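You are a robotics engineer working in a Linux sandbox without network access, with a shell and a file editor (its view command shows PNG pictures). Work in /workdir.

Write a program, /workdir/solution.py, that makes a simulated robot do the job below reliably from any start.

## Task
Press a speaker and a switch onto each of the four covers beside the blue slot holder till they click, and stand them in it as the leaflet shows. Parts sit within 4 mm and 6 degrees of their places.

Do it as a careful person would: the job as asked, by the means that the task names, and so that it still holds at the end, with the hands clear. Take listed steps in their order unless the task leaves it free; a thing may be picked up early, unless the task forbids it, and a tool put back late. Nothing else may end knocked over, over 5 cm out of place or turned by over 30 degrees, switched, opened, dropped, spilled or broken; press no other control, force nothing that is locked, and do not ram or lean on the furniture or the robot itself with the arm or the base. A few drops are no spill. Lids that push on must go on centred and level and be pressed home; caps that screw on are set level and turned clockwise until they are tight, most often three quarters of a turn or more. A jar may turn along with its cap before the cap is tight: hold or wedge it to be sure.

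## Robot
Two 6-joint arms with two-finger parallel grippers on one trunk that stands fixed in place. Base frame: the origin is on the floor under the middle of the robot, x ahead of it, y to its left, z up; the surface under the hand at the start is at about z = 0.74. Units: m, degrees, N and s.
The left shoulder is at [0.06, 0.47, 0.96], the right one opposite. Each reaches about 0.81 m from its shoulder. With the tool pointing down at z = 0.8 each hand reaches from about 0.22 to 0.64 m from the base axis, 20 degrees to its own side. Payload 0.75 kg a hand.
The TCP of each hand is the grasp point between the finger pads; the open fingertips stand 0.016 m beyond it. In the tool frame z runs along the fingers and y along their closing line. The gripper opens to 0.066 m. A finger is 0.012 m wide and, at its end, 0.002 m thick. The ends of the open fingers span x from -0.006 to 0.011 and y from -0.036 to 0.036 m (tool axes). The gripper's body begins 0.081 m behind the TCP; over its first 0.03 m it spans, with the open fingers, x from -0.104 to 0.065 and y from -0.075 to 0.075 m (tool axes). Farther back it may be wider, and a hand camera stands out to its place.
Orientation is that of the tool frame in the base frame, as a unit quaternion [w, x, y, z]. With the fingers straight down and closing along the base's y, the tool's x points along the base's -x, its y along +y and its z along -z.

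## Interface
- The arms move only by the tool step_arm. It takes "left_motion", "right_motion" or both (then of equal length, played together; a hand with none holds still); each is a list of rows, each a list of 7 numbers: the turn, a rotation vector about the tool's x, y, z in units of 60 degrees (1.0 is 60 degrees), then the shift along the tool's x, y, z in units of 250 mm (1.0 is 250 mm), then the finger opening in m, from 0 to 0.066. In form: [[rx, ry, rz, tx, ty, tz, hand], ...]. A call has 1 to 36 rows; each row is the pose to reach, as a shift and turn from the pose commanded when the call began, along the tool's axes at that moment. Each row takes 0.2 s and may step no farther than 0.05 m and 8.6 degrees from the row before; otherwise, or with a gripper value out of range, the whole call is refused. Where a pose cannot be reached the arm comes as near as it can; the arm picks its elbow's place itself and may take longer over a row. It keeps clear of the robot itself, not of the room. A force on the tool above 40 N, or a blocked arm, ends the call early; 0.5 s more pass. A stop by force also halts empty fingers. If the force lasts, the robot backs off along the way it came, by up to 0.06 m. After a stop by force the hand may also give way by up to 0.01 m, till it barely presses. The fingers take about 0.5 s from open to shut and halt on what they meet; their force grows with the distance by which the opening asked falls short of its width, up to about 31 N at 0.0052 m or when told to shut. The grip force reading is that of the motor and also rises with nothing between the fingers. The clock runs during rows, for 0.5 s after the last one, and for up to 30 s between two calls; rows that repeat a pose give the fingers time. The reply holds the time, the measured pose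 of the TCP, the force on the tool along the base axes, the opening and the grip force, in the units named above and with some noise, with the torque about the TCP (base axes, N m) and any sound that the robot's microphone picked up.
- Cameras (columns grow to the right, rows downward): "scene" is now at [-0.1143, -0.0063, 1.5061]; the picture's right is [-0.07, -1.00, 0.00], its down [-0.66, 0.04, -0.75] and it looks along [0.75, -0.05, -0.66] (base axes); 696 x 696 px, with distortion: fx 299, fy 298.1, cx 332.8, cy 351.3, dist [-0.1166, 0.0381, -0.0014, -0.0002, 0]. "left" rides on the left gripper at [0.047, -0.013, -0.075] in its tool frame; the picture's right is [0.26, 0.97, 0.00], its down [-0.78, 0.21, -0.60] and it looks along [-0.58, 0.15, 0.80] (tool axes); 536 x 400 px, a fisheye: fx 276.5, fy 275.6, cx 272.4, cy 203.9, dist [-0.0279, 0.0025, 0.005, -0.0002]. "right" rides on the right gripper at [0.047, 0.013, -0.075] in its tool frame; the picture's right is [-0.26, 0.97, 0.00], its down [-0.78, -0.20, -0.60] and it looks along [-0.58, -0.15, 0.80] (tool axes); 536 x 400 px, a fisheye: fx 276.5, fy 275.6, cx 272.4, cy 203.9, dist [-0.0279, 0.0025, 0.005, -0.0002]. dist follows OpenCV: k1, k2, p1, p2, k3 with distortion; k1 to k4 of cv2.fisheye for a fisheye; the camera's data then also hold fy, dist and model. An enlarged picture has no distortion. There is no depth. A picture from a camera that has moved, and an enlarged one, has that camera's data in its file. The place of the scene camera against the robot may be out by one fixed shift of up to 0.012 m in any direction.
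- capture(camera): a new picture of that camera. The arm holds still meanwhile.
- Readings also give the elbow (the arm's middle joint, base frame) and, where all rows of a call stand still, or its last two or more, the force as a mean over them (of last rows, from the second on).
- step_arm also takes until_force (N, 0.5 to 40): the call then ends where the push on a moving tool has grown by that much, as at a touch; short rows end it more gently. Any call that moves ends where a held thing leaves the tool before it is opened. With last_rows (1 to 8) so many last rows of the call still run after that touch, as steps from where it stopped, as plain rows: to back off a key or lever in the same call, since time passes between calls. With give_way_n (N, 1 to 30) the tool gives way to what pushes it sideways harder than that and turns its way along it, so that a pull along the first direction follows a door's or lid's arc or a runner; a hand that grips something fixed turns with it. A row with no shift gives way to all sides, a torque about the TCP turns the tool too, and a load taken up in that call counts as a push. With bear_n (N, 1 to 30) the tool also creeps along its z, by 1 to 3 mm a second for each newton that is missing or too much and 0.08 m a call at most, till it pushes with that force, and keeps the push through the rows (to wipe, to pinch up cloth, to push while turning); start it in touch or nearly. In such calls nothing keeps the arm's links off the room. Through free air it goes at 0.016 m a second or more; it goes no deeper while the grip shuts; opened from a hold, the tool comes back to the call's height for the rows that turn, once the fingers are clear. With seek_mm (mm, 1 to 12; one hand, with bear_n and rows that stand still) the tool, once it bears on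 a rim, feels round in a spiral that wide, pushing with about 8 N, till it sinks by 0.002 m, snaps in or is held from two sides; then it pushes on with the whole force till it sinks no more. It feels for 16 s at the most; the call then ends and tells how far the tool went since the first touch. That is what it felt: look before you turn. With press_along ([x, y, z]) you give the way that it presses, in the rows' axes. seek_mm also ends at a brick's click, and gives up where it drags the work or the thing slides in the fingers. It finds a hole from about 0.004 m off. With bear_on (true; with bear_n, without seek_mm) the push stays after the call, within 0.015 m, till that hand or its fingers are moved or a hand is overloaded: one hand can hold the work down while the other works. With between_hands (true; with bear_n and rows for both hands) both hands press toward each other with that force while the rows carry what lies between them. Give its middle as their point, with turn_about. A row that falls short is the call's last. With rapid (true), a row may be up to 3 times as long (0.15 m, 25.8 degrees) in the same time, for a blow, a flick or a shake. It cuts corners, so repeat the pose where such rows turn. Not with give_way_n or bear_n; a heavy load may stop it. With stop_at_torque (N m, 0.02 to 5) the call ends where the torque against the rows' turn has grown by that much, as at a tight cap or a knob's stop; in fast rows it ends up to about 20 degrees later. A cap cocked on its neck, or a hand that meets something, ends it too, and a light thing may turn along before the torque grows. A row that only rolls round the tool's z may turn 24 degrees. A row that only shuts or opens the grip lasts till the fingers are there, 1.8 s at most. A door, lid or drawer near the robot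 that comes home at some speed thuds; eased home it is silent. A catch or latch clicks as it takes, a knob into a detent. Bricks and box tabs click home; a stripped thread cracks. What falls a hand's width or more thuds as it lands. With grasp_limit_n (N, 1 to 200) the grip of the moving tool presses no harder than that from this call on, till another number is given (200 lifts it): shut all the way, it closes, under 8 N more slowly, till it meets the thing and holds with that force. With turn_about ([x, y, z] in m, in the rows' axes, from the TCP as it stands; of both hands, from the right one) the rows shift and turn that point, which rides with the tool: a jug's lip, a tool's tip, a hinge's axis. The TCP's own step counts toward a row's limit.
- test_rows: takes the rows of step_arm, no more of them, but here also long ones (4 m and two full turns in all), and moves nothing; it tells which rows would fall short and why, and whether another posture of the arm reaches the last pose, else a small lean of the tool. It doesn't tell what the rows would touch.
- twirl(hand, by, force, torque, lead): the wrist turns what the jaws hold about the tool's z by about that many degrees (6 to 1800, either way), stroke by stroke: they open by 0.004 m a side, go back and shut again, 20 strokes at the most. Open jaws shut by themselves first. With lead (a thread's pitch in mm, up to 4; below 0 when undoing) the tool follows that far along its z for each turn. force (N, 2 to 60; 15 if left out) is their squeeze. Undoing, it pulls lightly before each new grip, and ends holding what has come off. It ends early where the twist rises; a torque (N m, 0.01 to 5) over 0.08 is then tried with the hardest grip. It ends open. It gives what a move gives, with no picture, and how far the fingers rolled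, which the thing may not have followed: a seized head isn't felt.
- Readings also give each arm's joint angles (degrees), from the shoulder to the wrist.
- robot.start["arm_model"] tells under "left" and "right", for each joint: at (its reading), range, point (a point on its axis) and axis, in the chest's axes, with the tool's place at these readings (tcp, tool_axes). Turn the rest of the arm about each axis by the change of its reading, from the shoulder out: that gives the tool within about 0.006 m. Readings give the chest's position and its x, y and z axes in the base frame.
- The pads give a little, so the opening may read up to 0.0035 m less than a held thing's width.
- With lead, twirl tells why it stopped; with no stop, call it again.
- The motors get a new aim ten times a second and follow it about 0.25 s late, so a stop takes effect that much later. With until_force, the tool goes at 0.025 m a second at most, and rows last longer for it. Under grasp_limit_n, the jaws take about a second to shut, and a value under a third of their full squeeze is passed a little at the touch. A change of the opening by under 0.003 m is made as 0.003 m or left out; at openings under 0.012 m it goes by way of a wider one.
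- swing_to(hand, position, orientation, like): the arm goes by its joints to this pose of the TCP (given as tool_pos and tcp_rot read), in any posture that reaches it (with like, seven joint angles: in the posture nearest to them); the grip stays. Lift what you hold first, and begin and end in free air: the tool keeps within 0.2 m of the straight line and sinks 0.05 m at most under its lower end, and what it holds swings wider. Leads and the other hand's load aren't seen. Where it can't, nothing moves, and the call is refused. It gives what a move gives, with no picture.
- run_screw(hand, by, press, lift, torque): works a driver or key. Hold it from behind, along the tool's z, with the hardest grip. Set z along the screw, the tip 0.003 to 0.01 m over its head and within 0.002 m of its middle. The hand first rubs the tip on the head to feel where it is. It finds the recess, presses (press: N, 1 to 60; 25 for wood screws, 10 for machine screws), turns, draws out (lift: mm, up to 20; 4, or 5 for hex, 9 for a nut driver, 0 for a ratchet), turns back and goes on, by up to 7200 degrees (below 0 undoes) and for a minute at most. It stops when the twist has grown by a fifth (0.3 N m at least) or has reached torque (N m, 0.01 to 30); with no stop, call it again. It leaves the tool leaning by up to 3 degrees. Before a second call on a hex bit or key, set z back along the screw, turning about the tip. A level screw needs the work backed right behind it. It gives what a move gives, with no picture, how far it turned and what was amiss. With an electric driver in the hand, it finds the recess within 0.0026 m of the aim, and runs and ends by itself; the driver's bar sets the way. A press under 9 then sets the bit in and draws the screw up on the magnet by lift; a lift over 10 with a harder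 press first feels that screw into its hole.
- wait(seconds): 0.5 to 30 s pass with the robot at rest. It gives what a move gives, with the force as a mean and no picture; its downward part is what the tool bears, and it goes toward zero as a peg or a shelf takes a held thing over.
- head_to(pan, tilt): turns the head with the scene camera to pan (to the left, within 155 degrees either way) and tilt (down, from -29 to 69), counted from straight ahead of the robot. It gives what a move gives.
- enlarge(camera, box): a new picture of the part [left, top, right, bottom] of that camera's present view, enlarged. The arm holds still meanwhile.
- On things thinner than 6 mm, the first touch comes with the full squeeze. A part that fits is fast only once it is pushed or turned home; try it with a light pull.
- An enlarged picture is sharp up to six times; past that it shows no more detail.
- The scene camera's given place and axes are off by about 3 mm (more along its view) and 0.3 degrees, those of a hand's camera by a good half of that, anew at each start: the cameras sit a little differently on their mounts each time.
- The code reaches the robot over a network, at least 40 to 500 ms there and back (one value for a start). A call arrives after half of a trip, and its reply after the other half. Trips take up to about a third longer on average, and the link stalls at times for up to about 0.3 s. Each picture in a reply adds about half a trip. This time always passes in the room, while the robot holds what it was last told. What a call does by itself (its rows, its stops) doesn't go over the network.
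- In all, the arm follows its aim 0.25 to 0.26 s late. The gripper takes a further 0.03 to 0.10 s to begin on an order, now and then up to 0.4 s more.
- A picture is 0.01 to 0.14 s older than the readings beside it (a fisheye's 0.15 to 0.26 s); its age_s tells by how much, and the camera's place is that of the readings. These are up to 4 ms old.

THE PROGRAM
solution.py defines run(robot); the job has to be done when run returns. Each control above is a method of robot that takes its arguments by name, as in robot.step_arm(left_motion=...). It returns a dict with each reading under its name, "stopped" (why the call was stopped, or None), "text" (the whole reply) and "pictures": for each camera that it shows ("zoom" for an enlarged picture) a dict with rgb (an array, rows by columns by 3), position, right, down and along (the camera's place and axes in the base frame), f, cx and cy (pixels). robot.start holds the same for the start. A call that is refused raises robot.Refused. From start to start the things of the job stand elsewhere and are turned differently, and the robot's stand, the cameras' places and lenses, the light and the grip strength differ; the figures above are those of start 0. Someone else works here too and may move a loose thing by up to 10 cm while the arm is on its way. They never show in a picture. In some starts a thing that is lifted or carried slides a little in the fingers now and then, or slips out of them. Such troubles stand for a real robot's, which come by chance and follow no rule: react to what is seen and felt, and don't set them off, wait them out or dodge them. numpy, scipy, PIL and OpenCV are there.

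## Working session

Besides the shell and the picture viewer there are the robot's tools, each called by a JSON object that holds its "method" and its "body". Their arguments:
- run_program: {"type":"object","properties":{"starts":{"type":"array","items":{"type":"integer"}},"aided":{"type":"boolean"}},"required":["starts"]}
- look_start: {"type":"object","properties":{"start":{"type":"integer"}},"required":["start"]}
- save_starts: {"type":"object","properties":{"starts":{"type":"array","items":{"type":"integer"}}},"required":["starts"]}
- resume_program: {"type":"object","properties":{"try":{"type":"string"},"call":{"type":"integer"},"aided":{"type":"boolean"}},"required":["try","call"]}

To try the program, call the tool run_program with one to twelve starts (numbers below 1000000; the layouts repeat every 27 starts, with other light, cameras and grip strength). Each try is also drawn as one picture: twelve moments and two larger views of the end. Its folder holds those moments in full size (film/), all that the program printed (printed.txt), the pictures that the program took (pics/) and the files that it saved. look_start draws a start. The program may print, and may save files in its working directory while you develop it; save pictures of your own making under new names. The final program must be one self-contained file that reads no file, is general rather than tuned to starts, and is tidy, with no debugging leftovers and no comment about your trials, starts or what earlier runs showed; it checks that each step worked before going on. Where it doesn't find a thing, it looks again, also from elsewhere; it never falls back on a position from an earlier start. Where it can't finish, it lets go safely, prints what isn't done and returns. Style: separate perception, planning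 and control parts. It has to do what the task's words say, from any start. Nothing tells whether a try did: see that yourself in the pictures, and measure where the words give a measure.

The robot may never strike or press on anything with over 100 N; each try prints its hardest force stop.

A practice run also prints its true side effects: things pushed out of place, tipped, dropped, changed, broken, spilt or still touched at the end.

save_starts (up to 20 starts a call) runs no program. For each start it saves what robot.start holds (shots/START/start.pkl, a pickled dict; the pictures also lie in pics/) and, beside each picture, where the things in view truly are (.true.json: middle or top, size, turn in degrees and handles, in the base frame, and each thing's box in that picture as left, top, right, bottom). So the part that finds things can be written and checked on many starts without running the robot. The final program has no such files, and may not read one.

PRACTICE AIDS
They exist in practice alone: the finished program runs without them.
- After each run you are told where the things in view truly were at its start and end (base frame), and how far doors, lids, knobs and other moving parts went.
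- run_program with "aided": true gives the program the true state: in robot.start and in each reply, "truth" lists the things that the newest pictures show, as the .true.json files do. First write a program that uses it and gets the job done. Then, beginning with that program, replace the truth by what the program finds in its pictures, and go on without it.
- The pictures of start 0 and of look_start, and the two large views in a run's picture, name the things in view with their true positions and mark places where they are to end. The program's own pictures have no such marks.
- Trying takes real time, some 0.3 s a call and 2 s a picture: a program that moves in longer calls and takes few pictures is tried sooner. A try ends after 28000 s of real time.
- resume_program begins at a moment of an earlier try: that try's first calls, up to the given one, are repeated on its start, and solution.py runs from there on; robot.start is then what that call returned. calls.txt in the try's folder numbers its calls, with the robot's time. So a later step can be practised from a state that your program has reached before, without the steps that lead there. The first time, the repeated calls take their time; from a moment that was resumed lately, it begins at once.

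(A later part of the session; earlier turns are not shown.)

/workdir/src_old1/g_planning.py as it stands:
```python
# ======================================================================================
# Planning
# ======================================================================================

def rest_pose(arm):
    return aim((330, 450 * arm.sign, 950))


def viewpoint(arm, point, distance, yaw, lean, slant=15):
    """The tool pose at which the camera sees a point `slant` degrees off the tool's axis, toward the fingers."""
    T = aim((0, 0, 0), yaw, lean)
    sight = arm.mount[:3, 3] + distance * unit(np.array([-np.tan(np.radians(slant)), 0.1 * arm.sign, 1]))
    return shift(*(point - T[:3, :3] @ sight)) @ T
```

```bash
cd /workdir && cat src/h_task.py
```

```text
# ======================================================================================
# The job: each step looks, moves, and checks that it worked.
# ======================================================================================

PARTS = ("speaker", "switch")


class Job:
    def __init__(self, robot):
        self.left, self.right = self.arms = [Arm(robot, side) for side in SIDES]
        self.head, self.finder = Head(robot), SwitchFinder()
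        self.holder = self.holder_from_head = self.scene = None
        self.calibrated, self.stand_error = False, 0.0
        self.standing, self.fitted = 0, []
        self.failed_grasps, self.failed_places = [], []

    # ---- getting about

    def go(self, arm, goal, pace=50):
        """By a free route to a posture or a pose of the tool."""
        q = goal if goal.ndim == 1 else arm.posture(goal)
        if q is None:
            raise Trouble(f"the {arm.side} arm cannot reach {goal[:3, 3].round()}")
        arm.travel(Workspace(self.scene, self.left.held, self.right.held).route(arm, q), pace)

    def park(self, *arms):
        for arm in arms:
            if not arm.parked:
                self.go(arm, REST)
                arm.swing(REST)

    def other(self, arm):
        return self.left if arm is self.right else self.right

    def survey(self):
        self.park(*self.arms)
        wide = self.head.look(apply(self.holder, (240, -60, 0)), 700)
        close = self.head.look(apply(self.holder, (0, -180, 0)), 420)
        self.scene = Scene(wide, close, self.holder, self.standing)

    def search(self, wanted):
        """The things that `wanted` lists; where the head has seen none, the hands' cameras look over the table."""
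        for arm, x, y in ((self.left, 0, -180), (self.right, 170, -170), (self.right, 330, -130),
                          (self.right, 200, 50), (self.left, -150, -160)):
            point = apply(self.holder, (x, y, 0))
            q = None if wanted() else plan_far_look(arm, point, 0, 15)
            if q is not None:
                self.park(self.other(arm))
                arm.asked_opening = OPEN
                self.go(arm, q)
                self.scene.add_view(arm.look(point, 400), point)
        return wanted()

    # ---- preparing

    def prepare(self):
        for arm in self.arms:
            for q in ((10, 5, 90, 0, 25, 0), (25, -5, 85, 0, 25, 0), (0, 10, 90, 0, 45, 0)):
                arm.swing(np.array(q, float))
                arm.grip(44)
                if calibrate_mount(arm):
                    break
            arm.swing(REST)
        for point, span in (((530, 130, TABLE), 420), ((530, 130, TABLE), 650), ((530, 0, TABLE), 900)):
            view = self.head.look(point, span)
            fit = find_holder(view)
            if fit:
                self.holder = levelled(fit.T, view.eye)
                break
        else:
            raise Trouble("the slot holder is not to be seen")
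        self.survey()
        self.calibrate()

    def calibrate(self):
        """Lets each hand's camera look at the holder and at covers from several sides."""
        marks = [self.holder] + [cover.T for cover in self.scene.covers]
        if len(marks) < 2:
            raise Trouble("no cover is to be seen")
        calibration = Calibration(self.arms, marks)
        for arm in self.arms:
            covers = 3 * sorted(range(1, len(marks)), key=lambda k: np.linalg.norm(marks[k][:3, 3] - arm.shoulder))
            second, third = (0, covers[1]) if arm is self.left else covers[1:3]
            arm.asked_opening = OPEN
            for mark, roll, lean in ((covers[0], 0, 15), (covers[0], 70, 15), (second, 60, 20), (second, 0, 0),
                                     (second, -70, 20), (third, 0, 40)):
                point = calibration.marks[mark][:3, 3]
                q = plan_far_look(arm, point, roll, lean)
                if q is not None:
                    self.go(arm, q)
                    calibration.sight(arm, arm.look(point, 290), mark)
            self.park(arm)
            if calibration.count(arm) < 3:
                raise Trouble(f"the {arm.side} hand's camera does not find the covers")
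        self.head.shift, self.holder_from_head = calibration.scene_shift, calibration.scene_shift @ self.holder
        self.holder, self.calibrated = calibration.marks[0], True

    # ---- taking and leaving things

    def take(self, arm, thing, grasp, limit):
        """Grips a thing that the hand has come to, and lifts it."""
        arm.grip(0, limit)
        if abs(arm.opening - grasp.width) > 2.5:
            arm.let_go(grasp.opening)
            arm.move(arm.tool @ shift(z=-30))
            raise Trouble(f"the {arm.side} hand missed a {thing.kind}")
        arm.held, arm.grasp = thing, grasp.T
        arm.move(shift(z=HOVER) @ arm.tool, pace=25)

    def lay(self, arm, T, opening):
        """Lays the thing held down at a pose on the table."""
        thing = arm.held
        self.go(arm, shift(z=HOVER) @ T @ arm.grasp, 35)
        arm.approach(T @ arm.grasp, 5, 0.8, inv(arm.grasp)[:3, 3], -UP)
        thing.T = T
        arm.let_go(opening)
        arm.move(shift(z=HOVER) @ arm.tool)

    def see_load(self, arm):
        """Looks how the thing lies in the fingers, where it may have slid."""
        kind, T = arm.held.kind, arm.load
        if arm.opening < 3:
            raise Trouble(f"the {arm.side} hand lost a {kind}")
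        axis, centre = arm.grasp[:3, 1], apply(arm.grasp, TIP - (0, 0, 3))
        if kind == "cover":
            fit = fit_raised_cover(arm.look(apply(T, (0, 10, 0)), 260), T, self.fitted, axis, centre)
        elif kind == "speaker":
            fit = fit_speaker(arm.look(T[:3, 3], 48), T, (1.5, 1.5, 0.4, 2, 2, 8), 5)
        else:
            room, axes = ((0.7, 1.5, 1.5, 4, 1.5, 1.5), [axis]) if arm.opening < 9 else ((1.5,) * 3 + (4,) * 3, ALL_AXES)
            fit = fit_switch(arm.look(apply(T, SWITCH_MIDDLE), 50), T, room, 7, axes, 24)
        if fit:
            arm.grasp = inv(fit.T) @ arm.tool
        return fit is not None

    # ---- covers

    def see_cover(self, arm, cover):
        for span, reach in ((240, 14), (330, 45)):
            fit = fit_cover(arm.look(cover.at, span), cover.T, slack(3, 1.5, 1.2, 0.3), reach)
            if fit:
                cover.T = flat(*fit.T[:2, 3], yaw_of(fit.T), fit.T[2, 3])
                return
        raise Trouble("a cover is not where it was")

    def take_cover(self, arm, cover, grasp):
        self.park(self.other(arm))
        arm.asked_opening = grasp.opening
        self.go(arm, shift(z=HOVER + 20) @ cover.T @ grasp.T)
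        self.see_cover(arm, cover)
        arm.approach(cover.T @ grasp.T, 4, 0.8, way=-UP)
        self.take(arm, cover, grasp, 200)
        self.see_load(arm)

    def carry_cover(self, cover, target, arm, grasp):
        self.take_cover(arm, cover, grasp)
        self.lay(arm, target, grasp.opening)
        self.see_cover(arm, cover)

    def drag_cover(self, cover, arm, touch, by):
        """Draws a cover over the table with the fingertips on its plate."""
        self.park(self.other(arm))
        arm.asked_opening = DRAG_OPENING
        self.go(arm, shift(z=HOVER) @ cover.T @ touch)
        self.see_cover(arm, cover)
        arm.approach(shift(z=-2) @ cover.T @ touch, 7, 0.7, way=-UP)
        arm.drag(shift(*by) @ cover.T @ touch, 8)
        cover.T = shift(*by) @ cover.T
        arm.move(shift(z=HOVER) @ arm.tool)

    def bring_cover(self):
        """Gives the cover to work on once it lies in reach of both hands, and None while there is more to do."""
        covers = self.search(lambda: self.scene.claim(self.fitted))
        if not covers:
            raise Trouble("the next cover is not to be seen")
        missing = [kind for kind in PARTS if kind not in self.fitted]
        what, thing, *how = plan_next_cover(self.scene, self.arms, covers, self.next_stand, missing)
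        if what == "drag":
            self.drag_cover(thing, *how)
        elif what == "clear":
            self.pick_part([thing], None, how)
        elif how[1]:
            self.carry_cover(thing, *how)
        return thing if what == "bring" else None

    @property
    def next_stand(self):
        return self.holder @ STANDS[self.standing]

    def stand_cover(self, cover):
        arm, aimed = self.left, self.next_stand @ shift(x=-self.stand_error)
        plan = plan_standing(Workspace(self.scene, cover), arm, cover.T, aimed)
        if plan is None:
            raise Trouble("the cover has left the reach of the left hand")
        grasp = plan[1]
        self.take_cover(arm, cover, grasp)
        self.go(arm, entry(aimed, arm.grasp)[0], 30)
        for _ in range(3):
            self.see_load(arm)
            if self.lower_into(arm, aimed):
                break
            arm.move(*entry(aimed, arm.grasp)[3::-1], pace=15)
        else:
            raise Trouble("the cover does not go into its slot")
        arm.let_go(grasp.opening)
        cover.T = aimed
        arm.move(arm.tool @ shift(z=-60), pace=20)
        near = self.see_standing(arm, cover)
        error = self.measure_standing()
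        if error is None and not near:
            raise Trouble("the cover does not stand in its slot")
        if error is not None:
            self.stand_error += error
            if abs(error) > 2.2:
                self.slide_standing(arm, cover, grasp, -error)
        self.standing, self.fitted = self.standing + 1, []

    def lower_into(self, arm, stand):
        """Tells whether the cover held has gone down to the slot's floor."""
        foot, up, sag = apply(inv(arm.grasp), COVER_FOOT), stand[:3, 1], 0.0
        for T in entry(stand, arm.grasp)[1:]:
            arm.move(shift(*sag * up) @ T, pace=12)
            high = (apply(arm.tool, foot) - apply(T, foot)) @ up
            if high > 7:
                return False
            sag = np.clip(sag - 0.7 * high, -2, 5)
        arm.creep(apply(stand, COVER_FOOT - (0, 3, 0)), -up, 1.0, foot)
        return True

    def see_standing(self, arm, cover):
        fit = fit_raised_cover(arm.look(apply(cover.T, (0, -10, 0)), 300), cover.T, PARTS, (1, 0, 0), COVER_FOOT)
        if fit and alike(fit.T, cover.T, (12, 9)):
            cover.T = fit.T
            return True
        return False

    def measure_standing(self):
        """How far along its slot the newest cover stands from the middle; None where its parts don't show there."""
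        self.park(self.left)
        T = self.holder_from_head @ STANDS[self.standing] @ SETTLING
        fit = fit_seated_parts(self.head.look(apply(T, (40, 25, 10)), 170), T)
        return fit and apply(inv(T), apply(fit.T, (40, 25, 0)))[0] - 40

    def slide_standing(self, arm, cover, grasp, by):
        """Moves a standing cover along its slot."""
        self.go(arm, cover.T @ grasp.T @ shift(z=-60))
        if self.see_standing(arm, cover):
            arm.approach(cover.T @ grasp.T, 5, 0.8)
            arm.grip(0)
            T, up = shift(*by * cover.T[:3, 0]) @ arm.tool, cover.T[:3, 1]
            arm.move(shift(*6 * up) @ arm.tool, shift(*6 * up) @ T, pace=10)
            arm.creep(apply(T, TIP), -up, 0.6)
            arm.let_go(grasp.opening)
            arm.move(arm.tool @ shift(z=-60), pace=20)

    # ---- speakers and switches

    def examine(self, glint):
        """Looks from two sides how a switch lies; tells whether it is one."""
        arm = min(self.arms, key=lambda arm: np.linalg.norm(glint.at - arm.shoulder) - 120 * arm.sign)
        self.park(self.other(arm))
        arm.asked_opening = 50
        for rolls in ((20, -50), (-20, 55)):
            views = []
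            for roll in rolls:
                self.go(arm, plan_close_look(Workspace(self.scene), arm, glint.at, roll))
                views.append(arm.look(glint.at, 64))
            fit = self.finder.find(views, glint.at, 9)
            if fit.share > 0.5 and fit.hits > 120:
                glint.kind, glint.T = "switch", fit.T
                self.scene.settle(glint, views)
                self.find_knob(glint, knob_shows(views, fit.T))
                return True
        return False

    def find_knob(self, part, evidence):
        """Turns a switch's pose the right way round, looking under it where the knob hasn't shown."""
        if abs(evidence) < 0.4:
            looks = [(cost + 3 * arm.parked, arm, q) for arm in self.arms
                     for cost, q in plan_side_looks(Workspace(self.scene), arm, part.T)]
            for _, arm, q in sorted(looks, key=lambda look: look[0])[:3]:
                self.park(self.other(arm))
                arm.asked_opening = 50
                self.go(arm, q)
                view = arm.look(apply(part.T, SWITCH_MIDDLE), 50)
                fit = fit_switch(view, part.T, (2, 2, 2, 3, 3, 3), 8, ALL_AXES, 4)
                evidence += knob_shows([view], fit.T) if fit else 0
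                if abs(evidence) > 0.4:
                    break
        if evidence < 0:
            part.T = part.T @ turn(z=180)

    def see_part(self, arm, part, room, reach):
        if part.kind == "speaker":
            fit = fit_speaker(arm.look(part.at, 28 + 2 * reach + 12), part.T, slack(room, 6, room / 2, 0.5), reach)
        else:
            view = arm.look(apply(part.T, SWITCH_MIDDLE), 40 + 2 * reach)
            view.screens += self.other(arm).fingers
            fit = fit_switch(view, part.T, (room, room, room, 3, 3, 3), reach, ALL_AXES, 4)
        if fit is None:
            raise Trouble(f"a {part.kind} is not where it was")
        part.T = fit.T

    def come_to(self, arm, part, grasp):
        """Brings the open fingers round a small part, looking at it on the way."""
        arm.asked_opening = grasp.opening
        self.go(arm, part.T @ grasp.T @ shift(z=-35))
        self.see_part(arm, part, 2.5, 12 if part.kind == "speaker" else 8)
        arm.move(part.T @ grasp.T @ shift(z=-11), pace=20)
        self.see_part(arm, part, 1.2, 3)
        arm.approach(part.T @ grasp.T, 5, 0.5)

    def choose_part(self, parts, seat):
        """The easiest of the parts, with the plan for picking it."""
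        def bother(part):
            troubles = sum(np.linalg.norm(part.at - place) < 20 for place in self.failed_places)
            return 30 * troubles + np.linalg.norm(part.at - (350, 60, TABLE)) / 10

        options = []
        for part in sorted(parts, key=bother):
            if part.kind == "glint" and not self.examine(part):
                self.failed_places.append(part.at)
                continue
            plan = plan_picking(self.scene, self.arms, part, seat, self.failed_grasps)
            options += [(*plan, part)] if plan else []
            if options and cheapest(options)[0] < 7:
                break
        if not options:
            raise Trouble("no part can be picked")
        return cheapest(options)[1:]

    def pick_part(self, parts, seat, keep_free=()):
        """Gives the arm that holds one of the parts ready for the seat; None if one was only laid better."""
        arm, grasp, then, part = self.choose_part(parts, seat)
        self.park(self.other(arm))
        self.failed_places.append(part.at)
        self.failed_grasps.append(part.T @ grasp.T)
        self.come_to(arm, part, grasp)
        self.take(arm, part, grasp, 15)
        if then == "fit":
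            return arm
        self.see_load(arm)
        plan = then == "hand over" and plan_handover(Workspace(self.scene, part), arm, self.other(arm), arm.grasp, seat)
        if plan:
            return self.hand_over(arm, *plan[1:])
        self.set_down(arm, keep_free)
        return None

    def set_down(self, arm, keep_free=()):
        plan = plan_setting_down(self.scene, self.arms, arm, keep_free)
        if plan is None:
            raise Trouble(f"there is no room to lay the {arm.held.kind} down")
        self.lay(arm, plan[1], arm.opening + 9)

    def hand_over(self, giver, T, grasp):
        taker, part = self.other(giver), giver.held
        self.go(giver, T @ giver.grasp, 35)
        if not self.see_load(giver):
            raise Trouble("the switch is not to be seen in the fingers")
        part.T = giver.load
        self.come_to(taker, part, grasp)
        taker.grip(0, 200)
        if abs(taker.opening - grasp.width) > 2.5:
            taker.let_go(grasp.opening)
            taker.move(taker.tool @ shift(z=-HOVER))
            raise Trouble("the second hand missed the switch")
        giver.let_go(38)
        taker.held, taker.grasp = part, grasp.T
        giver.move(giver.tool @ shift(z=-HOVER), pace=20)
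        self.park(giver)
        return taker

    def fit_part(self, cover, kind):
        arm = self.pick_part(self.search(lambda: self.scene.parts(kind)), cover.T @ SEATS[kind])
        if arm is None:
            return False
        part = arm.held
        for _ in range(4):
            self.go(arm, plan_hover(arm, cover.T @ SEATS[kind] @ arm.grasp, cover.at), 35)
            self.see_load(arm)
            self.see_cover(arm, cover)
            T, arm.snapped = cover.T @ SEATS[kind] @ arm.grasp, False
            arm.move(shift(z=25) @ T, pace=25)
            arm.approach(shift(z=4.5) @ T, 5, 0.4, inv(arm.grasp)[:3, 3], -UP)
            if arm.press_home(20, 3):
                break
            arm.move(shift(z=25) @ arm.tool, pace=15)
            arm.swing(arm.q)
        else:
            raise Trouble(f"the {kind} does not snap in")
        self.fitted.append(kind)
        self.scene.parts(kind).remove(part)
        arm.let_go(arm.opening + 12)
        arm.move(shift(z=HOVER) @ arm.tool, pace=25)
        arm.swing(arm.q)
        return True

    # ---- the whole

    def advance(self):
        self.survey()
        cover = self.bring_cover()
        if cover and all(self.fit_part(cover, kind) for kind in PARTS if kind not in self.fitted):
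            self.stand_cover(cover)

    def recover(self):
        """After a trouble: brings the hands back to rest, and lays down what they hold."""
        for arm in sorted(self.arms, key=lambda arm: arm.held is not None):
            arm.pause()
            if arm.held and arm.opening > 3:
                self.unload(arm)
            elif not arm.parked and self.scene:
                arm.let_go(max(arm.opening, min(arm.opening + 12, 40)))
                with contextlib.suppress(Trouble):
                    arm.move(arm.tool @ shift(z=-35), pace=20)
                arm.swing(arm.q)
            if self.scene:
                self.park(arm)

    def unload(self, arm):
        if arm.held.kind == "cover":
            self.lay(arm, arm.held.T, COVER_GRASPS[0].opening)
        else:
            arm.move(shift(z=20) @ arm.tool, pace=20)
            arm.swing(arm.q)
            self.see_load(arm)
            self.set_down(arm)

    def work(self):
        """Goes on, through a limited number of troubles, until all covers stand."""
        troubles, steps, troubled = 0, 0, False
        while self.standing < len(STANDS) and troubles < 14 and steps < 40:
            try:
                if troubled:
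                    self.recover()
                troubled = False
                if not self.calibrated:
                    self.prepare()
                steps += 1
                self.advance()
            except Trouble as trouble:
                troubles, troubled = troubles + 1, True
                print(f"Trying again: {trouble}.")

    def finish(self):
        for _ in range(2):
            with contextlib.suppress(Trouble):
                self.recover()
        if self.standing < len(STANDS):
            fitted = " and ".join(self.fitted) or "no part"
            print(f"Not done: {self.standing} of {len(STANDS)} covers stand in the holder; the next has {fitted} on it.")
        else:
            print("Done: all covers stand in the holder, each with its speaker and switch.")


def run(robot):
    job = Job(robot)
    job.work()
    job.finish()
```

```bash
cd /workdir && cat src/g_planning.py
```

```text
# ======================================================================================
# Planning: grasps, places and routes. Costs are in rough units of bother, infinite where it can't be done.
# ======================================================================================

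class Grasp:
    """A way to hold a thing: the tool's pose T in its frame, the opening before and the reading after."""

    def __init__(self, tips, opening, width, cost=0.0):
        self.T, self.opening, self.width, self.cost = tips @ shift(*-TIP), opening, width, cost


# A cover is held across its batteries, a speaker by its magnet. A switch is fitted while held by its sides; as it
# lies on one of them, a first hand takes it by the ends of its flange.
COVER_GRASPS = [Grasp(shift(-16, 47, 4.8 + abs(lean) / 15) @ turn(y=lean) @ turn(z=a) @ DOWN, 54, 34.4, abs(lean) / 25)
                for lean in (0, 12, -12, 23, -23, 33, -33) for a in (0, 180)]
SPEAKER_GRASPS = [Grasp(shift(z=3.6) @ turn(z=a) @ DOWN, 19, 13.2, abs(wrap(a - 90)) / 200)
                  for a in (90, 65, 115, -90, -65, -115)]
FITTING_GRASPS = [Grasp(shift(z=1.5) @ turn(x=lean) @ turn(z=a) @ DOWN, 20, 6.0, abs(lean) / 8)
                  for lean in (0, 15, -15) for a in (90, -90)]
SIDE_GRASPS = [Grasp(shift(z=3.5) @ turn(x=roll) @ turn(z=a) @ DOWN @ shift(z=2), opening, 6.0, cost)
               for roll in range(-180, 180, 20) for a in (90, -90) for opening, cost in ((20, 0.5), (13, 1.5))]
END_GRASPS = [Grasp(shift(z=0.3 + off) @ turn(y=roll) @ turn(x=skew) @ turn(z=a) @ DOWN @ shift(z=depth), opening, 26.8,
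                    abs(skew) / 5 + (2.2 - depth) ** 2 + (35 - opening) / 3 + abs(off) / 3)
              for roll in range(-180, 180, 10) for skew in (0, 12, -12) for a in (0, 180)
              for depth in (2.2, 1.4, 0.4) for opening, off in ((35, 0), (32, 0), (35, 2.5), (35, -2.5))]
ACROSS_GRASPS = [Grasp(shift(0, -1.5, 3) @ turn(y=side) @ turn(x=lean) @ turn(z=a) @ DOWN @ shift(z=depth), 21, 13.5,
                       1 + (2.2 - depth)) for side in (90, -90) for lean in (0, 15, -15, 30, -30)
                 for a in (90, -90) for depth in (2.2, 1.0)]

HOVER = 45.0
DRAG_OPENING = 24.0
TRUNK = Solid([(1, 0, 0), (0, 0, 1), (0.7, 0, 0.7)], (190, 840, 721))
HAND_CORNERS = np.array([(x, s * y, z) for x in (-104, 65) for s in (1, -1) for y, z in ((75, -81), (40, -170))])


def cheapest(options):
    """The option, a tuple that begins with its cost, that costs least; None where none can be done."""
    return min((option for option in options if option[0] < np.inf), key=lambda option: option[0], default=None)


def tilt(T):
    return angle_between(T[:3, 2], -UP)


def strain(arm, *poses):
    """How awkward the worst of these poses is for the arm."""
    worst = 0.0
    for T in poses:
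        q = arm.posture(T)
        if q is None:
            return np.inf
        shortfalls = np.maximum(0, (52 - q[2], 30 - q[4], 20 - arm.chain.room(q),
                                    5 - TRUNK.distance(apply(T, HAND_CORNERS)).min()))
        worst = max(worst, np.sum((shortfalls / 10) ** 2) + abs(q[5]) / 500)
    return worst


class Workspace:
    """Judges poses of the hands among the things on the table, leaving out those `without`."""

    def __init__(self, scene, *without):
        self.relief = scene.relief(*without)
        self.margins = [self.relief.widened(by) for by in (1, 3, 8)]

    def crowding(self, T, *openings):
        """How near the hand at this pose comes to things, at any of the openings."""
        points = apply(T, np.vstack([hand_points(round(opening)) for opening in openings]))
        near, fair, wide = (relief.clearance(points) < 0.3 for relief in self.margins)
        return np.inf if near else 2.0 * fair + 0.4 * wide

    def cost(self, arm, T, grasp):
        """Of coming down to a thing at the pose T and gripping it."""
        tool = T @ grasp.T
        if tilt(tool) > 50:
            return np.inf
        cost = grasp.cost + strain(arm, tool, shift(z=HOVER + 25) @ tool) + (tilt(tool) / 30) ** 2
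        return cost if cost == np.inf else cost + self.crowding(tool, grasp.opening, grasp.width + 2)

    def room(self, arm, q):
        """The height of the arm and its load over what lies near beneath."""
        points = [hand_points(round(max(arm.opening, arm.asked_opening)))]
        if arm.held:
            points += [apply(inv(arm.grasp), hull) for hull in HULLS[arm.held.kind]]
        T, _, joints = arm.chain.joints(q + arm.offsets)
        forearm = np.linspace(joints[2], joints[4], 12) - 55 * UP
        return self.margins[-1].clearance(apply(arm.base, np.vstack([apply(T, np.vstack(points)), forearm])))

    def route(self, arm, goal):
        """Postures that lead through free air to the posture `goal`: up, across and down."""
        def raised(q, height, drawn_in):
            q = q.copy()
            while arm.place(q)[2, 3] < height and q[1] > -40 and q[2] < 160:
                q += (0, -1.5, drawn_in, 0, 0, 0)
            return q

        def least_room(way):
            return min(self.room(arm, q) for a, b in zip(way, way[1:])
                       for q in np.linspace(a, b, 2 + int(np.abs(b - a).max() / 4)))

        wanted, tried = min(30.0, self.room(arm, arm.q), self.room(arm, goal)) - 3, []
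        for height, drawn_in in itertools.product((0, 820, 860, 900, 950, 1000, 1070), (0.0, 0.8)):
            way = [arm.q, raised(arm.q, height, drawn_in), raised(goal, height, drawn_in), goal]
            tried.append((least_room(way), way[1:]))
            if tried[-1][0] >= wanted:
                break
        room, way = max(tried, key=lambda option: option[0])
        if room < min(wanted, 5):
            raise Trouble(f"there is no free way for the {arm.side} arm")
        return way


def viewpoint(arm, point, distance, yaw, lean, slant=15):
    """The tool pose at which the camera sees a point `slant` degrees off the tool's axis, toward the fingers."""
    T = aim((0, 0, 0), yaw, lean)
    sight = arm.mount[:3, 3] + distance * unit(np.array([-np.tan(np.radians(slant)), 0.1 * arm.sign, 1]))
    return shift(*(point - T[:3, :3] @ sight)) @ T


def plan_far_look(arm, point, roll, lean):
    """A posture for a look at a whole cover, as near to the roll and lean wished as the arm's reach allows."""
    poses = [viewpoint(arm, point, 250 + 40 * k, arm.bearing(point) + arm.sign * roll * 0.7 ** k, lean + 7 * k)
             for k in range(4)]
    return next((arm.posture(T) for T in poses if strain(arm, T) < 3), None)


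def plan_hover(arm, T, point):
    """A tool pose over the pose T, moved along its x as far as it can be to look down on a point."""
    along = unit(T[:3, 0] * (1, 1, 0))
    by = (point - apply(T, (-5, 0, 0))) @ along * along
    poses = [shift(*share * by + HOVER * UP) @ T for share in (1, 0.7, 0.4)]
    return next((T for T in poses if strain(arm, T) < 4), shift(z=HOVER) @ T)


def plan_close_look(space, arm, point, roll):
    """The posture nearest to the one wished for a close look at a point of the table."""
    options = []
    for more_roll, lean, farther in itertools.product((0, 20, -20, 45, -45), (0, 10, 20, 30), (0, 25, 60)):
        yaw = arm.bearing(point) + arm.sign * (roll + more_roll)
        q = arm.posture(viewpoint(arm, point, 140 + farther, yaw, lean, 20))
        if q is not None and space.room(arm, q) > 12:
            options.append((abs(more_roll) + 2 * abs(lean) + farther, q))
            if options[-1][0] == 0:
                break
    if not options:
        raise Trouble(f"the {arm.side} hand cannot come near {point.round()}")
    return cheapest(options)[1]


def plan_side_looks(space, arm, T):
    """Postures from which the knob under a switch at the pose T shows, the best first."""
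    options = []
    for side, skew, lean in itertools.product((0, 180), (0, 18, -18), (25, 33, 17)):
        tool = viewpoint(arm, apply(T, SWITCH_MIDDLE), 150, yaw_of(T) + side + skew, lean, 20)
        cost = strain(arm, tool) + abs(skew) / 10 + abs(lean - 25) / 5
        if cost < np.inf and space.room(arm, arm.posture(tool)) > 8:
            options.append((cost, arm.posture(tool)))
    return sorted(options, key=lambda option: option[0])


# ---- covers

def entry(stand, grasp):
    """The tool's poses from before a slot over its front lip, to its taller back wall, and down along that."""
    return [stand @ shift(0, up, out) @ grasp for up, out in ((58, 40), (38, 18), (27, 12), (26, -3), (14, -2), (2, -1))]


def plan_standing(space, arm, T, stand):
    """The cost and the grasp for taking a cover from the pose T to its stand."""
    return cheapest((space.cost(arm, T, grasp) + strain(arm, *entry(stand, grasp.T)[::5]), grasp)
                    for grasp in COVER_GRASPS)


def plan_carrying(space, arms, T, target):
    """The cost, the arm and the grasp for taking a lying cover from the pose T to the target."""
    starts = [(space.cost(arm, T, grasp), arm, grasp) for arm in arms for grasp in COVER_GRASPS]
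    return cheapest((cost + space.cost(arm, target, grasp), arm, grasp) for cost, arm, grasp in starts if cost < np.inf)


def plan_fitting(arm, seat, grasps):
    """The cost and the grasp, out of these, with which the arm can bring a part down to its seat."""
    return cheapest((grasp.cost + strain(arm, seat @ grasp.T, shift(z=HOVER) @ seat @ grasp.T), grasp)
                    for grasp in grasps) or (np.inf, None)


def bench_cost(space, arms, T, stand, missing):
    """Of fitting the missing parts to a cover at the pose T and then standing it."""
    standing = plan_standing(space, arms[0], T, stand)
    cost = standing[0] if standing else np.inf
    if "speaker" in missing:
        cost += plan_fitting(arms[0], T @ SEATS["speaker"], SPEAKER_GRASPS[::3])[0]
    if "switch" in missing:
        costs = [plan_fitting(arm, T @ SEATS["switch"], FITTING_GRASPS)[0] for arm in arms]
        cost += min(costs[0] / 2, 6) + costs[1]
    return cost


def bench_places(arms, free):
    """Free poses for a cover with the seats of its parts in reach, the likeliest first."""
    def stretch(arm, points, easy):
        return (np.maximum(0, np.linalg.norm(points[:, :2] - arm.shoulder[:2], axis=1) - easy) / 12) ** 2

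    (left, right), found = arms, []
    places = np.array([(x, y, TABLE) for x in range(260, 480, 5) for y in range(-140, 140, 5)], float)
    for yaw in range(0, 360, 10):
        speaker_seat, switch_seat, grip = (places + apply(turn(z=yaw), T[:3, 3])
                                           for T in (*SEATS.values(), COVER_GRASPS[0].T))
        cost = (stretch(left, speaker_seat, 560) + np.minimum(stretch(left, switch_seat, 560) / 2, 6)
                + stretch(right, switch_seat, 560) + stretch(left, grip, 575) / 10)
        near = np.flatnonzero(cost < 14)
        room = free.at(places[near, None] + apply(turn(z=yaw), FOOTPRINT)).min(1)
        cost = np.where(room >= 7.5, cost[near] + np.maximum(0, 18 - room) / 4, np.inf)
        for _ in range(3):
            if cost.min(initial=np.inf) < np.inf:
                best = places[near[cost.argmin()]]
                found.append((cost.min(), flat(*best[:2], yaw)))
                cost[np.linalg.norm(places[near] - best, axis=1) < 25] = np.inf
    return sorted(found, key=lambda place: place[0])


def in_reach(scene, arms, cover):
    space = Workspace(scene, cover)
    return any(space.cost(arm, cover.T, grasp) < 5 for arm in arms for grasp in COVER_GRASPS)


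def plan_bench(scene, arms, cover, stand, missing, *ignored):
    """Where to work on a cover: the cost, its pose there, and the arm and grasp that bring it, if it has to move."""
    space, options = Workspace(scene, cover, *ignored), []
    options.append((bench_cost(space, arms, cover.T, stand, missing) - 3, cover.T, None, None))
    for rough, T in bench_places(arms, scene.free_room(cover, *ignored, overhang=16))[:40]:
        carrying = plan_carrying(space, arms, cover.T, T)
        if carrying:
            options.append((rough / 2 + carrying[0] + bench_cost(space, arms, T, stand, missing), T, *carrying[1:]))
    return cheapest(options)


def plan_aside(scene, arms, cover):
    """The cost, the pose, the arm and the grasp for putting a cover out of the way, to the right."""
    space, free = Workspace(scene, cover), scene.free_room(cover)
    targets = [flat(x, y, yaw_of(cover.T)) for x in range(300, 560, 20) for y in range(-420, -140, 20)]
    targets = [T for T in targets if free.at(apply(T, FOOTPRINT)).min() > 12 and gap(T, cover.T)[0] > 60]
    plans = [(T, plan_carrying(space, arms, cover.T, T)) for T in targets]
    return cheapest((plan[0] + T[1, 3] / 100, T, *plan[1:]) for T, plan in plans if plan)


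def plan_dragging(scene, arms, cover):
    """For a cover out of reach: the cost, the arm, its tool's pose on the bare plate, and the shift to make."""
    free, right = scene.free_room(cover), arms[1]
    wrists = [apply(cover.T @ grasp.T, right.chain.wrist) for grasp in COVER_GRASPS[:10]]
    footprint, strokes = apply(cover.T, FOOTPRINT), []
    at_first = free.at(footprint).min()
    for heading in range(90, 300, 10):
        way, least = apply(turn(z=heading), (1, 0, 0)), 25.0
        for length in range(10, 200, 10):
            room = free.at(footprint + length * way).min()
            if room < min(at_first + length / 10 - 2, 9):
                break
            least = min(least, room + max(0, 40 - length) / 2)
            beyond = np.linalg.norm(wrists + length * way - right.shoulder, axis=1).min() - 555
            if length >= 30:
                strokes.append((max(0, beyond) / 8 + length / 60 + (25 - least) / 8, length * way))
    if not strokes:
        return None
    cost, by = cheapest(strokes)
    space, touches = Workspace(scene), []
    for arm, x, y, lean, roll in itertools.product(arms, (-45, -15, 10, 28), (-60, -20, 15), (0, 10, 20, 30, 38),
                                                   (0, 25, -25)):
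        spot = apply(cover.T, (x, y, PLATE + TIP_WIDTH / 2 * np.sin(np.radians(lean))))
        T = aim(spot, arm.bearing(spot) + roll, lean) @ shift(*-TIP)
        bother = strain(arm, T, shift(z=HOVER) @ T, shift(*by) @ T) + lean / 15 + np.hypot(x, y) / 60 + abs(roll) / 80
        if bother < np.inf:
            bother += 2 * space.crowding(shift(z=2) @ T, DRAG_OPENING) + 2 * (arm is not right)
            touches.append((cost + bother, arm, inv(cover.T) @ T, by))
    return cheapest(touches)


def plan_next_cover(scene, arms, covers, stand, missing):
    """What to do next so that one of these covers comes to lie where it can be worked on: a name and its details."""
    def benches(ignored):
        plans = [(plan_bench(scene, arms, cover, stand, missing, *ignored), cover) for cover in near]
        return cheapest((plan[0], cover, *plan[1:]) for plan, cover in plans if plan) or (np.inf,)

    def in_the_way(things, T):
        return min(things, key=lambda thing: min(np.linalg.norm(apply(T, FOOTPRINT) - p, axis=1).min()
                                                 for p in thing.hulls()[0][::4]))

    near, loose = [cover for cover in covers if in_reach(scene, arms, cover)], scene.switches + scene.speakers
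    plain = benches([])
    if plain[0] > 10:
        cleared = benches(loose)
        if cleared[0] + 8 < plain[0]:
            return "clear", in_the_way(loose, cleared[2]), cleared[2]
    if plain[0] < np.inf:
        return "bring", *plain[1:]
    crowded = benches(loose + scene.covers)
    if crowded[0] < np.inf and scene.covers[1:]:
        other = in_the_way([cover for cover in scene.covers if cover is not crowded[1]], crowded[2])
        aside = plan_aside(scene, arms, other)
        if aside:
            return "put aside", other, *aside[1:]
    drags = [(plan_dragging(scene, arms, cover), cover) for cover in covers if cover not in near]
    drag = cheapest((plan[0], cover, *plan[1:]) for plan, cover in drags if plan)
    if not drag:
        raise Trouble("no cover can be brought to where both hands reach")
    return "drag", *drag[1:]


# ---- speakers and switches

def plan_handover(space, giver, taker, held, seat):
    """How a switch passes from the hand that holds it at the pose `held` in its frame to the one that fits it.

    Gives the cost, the switch's pose between the hands, and the taker's grasp.
    """
    apart = angle_between(held[:3, 2], -UP)
    fittings = sorted((plan_fitting(taker, seat, [grasp]) for grasp in FITTING_GRASPS), key=lambda plan: plan[0])[:2]
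    if apart < 84 or fittings[0][1] is None:
        return None
    across, options = unit(held[:3, 2] * (1, 1, 0) + (1e-6, 0, 0)), []
    upright = turn(z=-np.degrees(np.arctan2(across[1], across[0])))
    height = TABLE + 50 + max(0, apart - 105) * 1.2
    for x, y, heading, share in itertools.product((320, 370), (-25, 25), (-30, 0, 30), (0.5, 0.4, 0.6)):
        T = shift(x, y, height) @ turn(z=heading - 90 * giver.sign) @ turn(y=share * apart) @ upright
        for fitting, grasp in (plan for plan in fittings if plan[1]):
            cost = (fitting + strain(giver, T @ held, T @ held @ shift(z=-40)) + abs(share - 0.5)
                    + strain(taker, T @ grasp.T, T @ grasp.T @ shift(z=-HOVER)))
            options.append((cost + max(0, 100 - apart) / 8 + (height - TABLE - 50) / 25, T, grasp))
    for cost, T, grasp in sorted(options, key=lambda option: option[0]):
        for lift in (0, 20, 45) if cost < np.inf else ():
            hands = np.vstack([apply(T @ held, hand_points(35)), apply(T @ grasp.T, hand_points(20))])
            if space.margins[-1].clearance(hands) + lift > 15:
                return cost + lift / 25, shift(z=lift) @ T, grasp
    return None


def resting(kind, held, opening):
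    """How a small part lies, over the origin, when the hand that holds it at the pose `held` sets it down."""
    ups = [UP] if kind == "speaker" else [(1, 0, 0), (-1, 0, 0), UP]
    rest = min((turning(up, UP) for up in ups), key=lambda T: tilt(T @ held))
    rest = blend(turning((rest @ held)[:3, 2], -UP) @ rest, rest, min(1.0, 38 / max(tilt(rest @ held), 1)))
    fingers = apply(rest @ held, hand_points(round(opening)))
    return shift(z=0.8 - np.vstack([fingers] + [apply(rest, hull) for hull in HULLS[kind]])[:, 2].min()) @ rest


def plan_setting_down(scene, arms, arm, keep_free=()):
    """The cost and the pose in which to lay the small part that the arm holds on the bare mat."""
    free, space, opening = scene.free_room(arm.held), Workspace(scene, arm.held), arm.opening + 9
    rest = resting(arm.held.kind, arm.grasp, opening)
    places = np.array([(x, y, TABLE) for x in range(264, 480, 8) for y in range(-100, 330, 8)], float)
    room = free.at(places)
    for T in keep_free:
        room = np.minimum(room, Solid.box((*-COVER_HALF, -9), (*COVER_HALF, 9)).placed(T).distance(places) - 10)
    cost = np.maximum(0, 36 - room) / 6 + 5 * np.maximum(0, 17 - room) + np.abs(places[:, 1] - 100) / 100
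    for one, scale in ((arm, 4), (arms[0], 15)):
        cost += np.maximum(0, np.linalg.norm(places[:, :2] - one.shoulder[:2], axis=1) - 550) / scale
    options = []
    for k in np.argsort(cost)[:100:3]:
        for yaw in range(0, 360, 30):
            T = flat(*places[k, :2], yaw) @ rest
            bother = cost[k] + strain(arm, T @ arm.grasp, shift(z=HOVER) @ T @ arm.grasp)
            if bother < np.inf:
                options.append((bother + min(30, space.crowding(shift(z=2) @ T @ arm.grasp, opening)), T))
    return cheapest(options)


def like_failed(T, failed):
    """What it costs more to try a pose of the tool like those that have failed."""
    return 3 * sum(alike(T, other, (10, 20)) for other in failed)


def plan_picking(scene, arms, part, seat, failed):
    """The cost, the arm and the grasp for a small part, and what follows: to "fit", "hand over" or "set down".

    With no seat the part is only to be moved away.
    """
    space = Workspace(scene, part)
    grasps = SPEAKER_GRASPS if part.kind == "speaker" else FITTING_GRASPS + SIDE_GRASPS + END_GRASPS + ACROSS_GRASPS
    grasps = [grasp for grasp in grasps if (part.T @ grasp.T)[2, 2] < -0.6]
    fitting = SPEAKER_GRASPS if part.kind == "speaker" else FITTING_GRASPS
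    detour = 0 if seat is None else 8 + min(50, *(plan_fitting(arm, seat, fitting)[0] for arm in arms))
    picks = []
    for arm, grasp in itertools.product(arms, grasps):
        cost = space.cost(arm, part.T, grasp)
        if cost < np.inf:
            picks.append((cost + like_failed(part.T @ grasp.T, failed), arm, grasp))
    options = []
    for cost, arm, grasp in sorted(picks, key=lambda pick: pick[0])[:60]:
        if options and cheapest(options)[0] <= cost:
            break
        options.append((cost + detour, arm, grasp, "set down"))
        if seat is not None and grasp.width > 20:
            handover = plan_handover(space, arm, arms[arm is arms[0]], grasp.T, seat)
            options += [(cost + 1 + handover[0], arm, grasp, "hand over")] if handover else []
        elif seat is not None and grasp in fitting:
            options.append((cost + plan_fitting(arm, seat, [grasp])[0], arm, grasp, "fit"))
    return cheapest(options)
```

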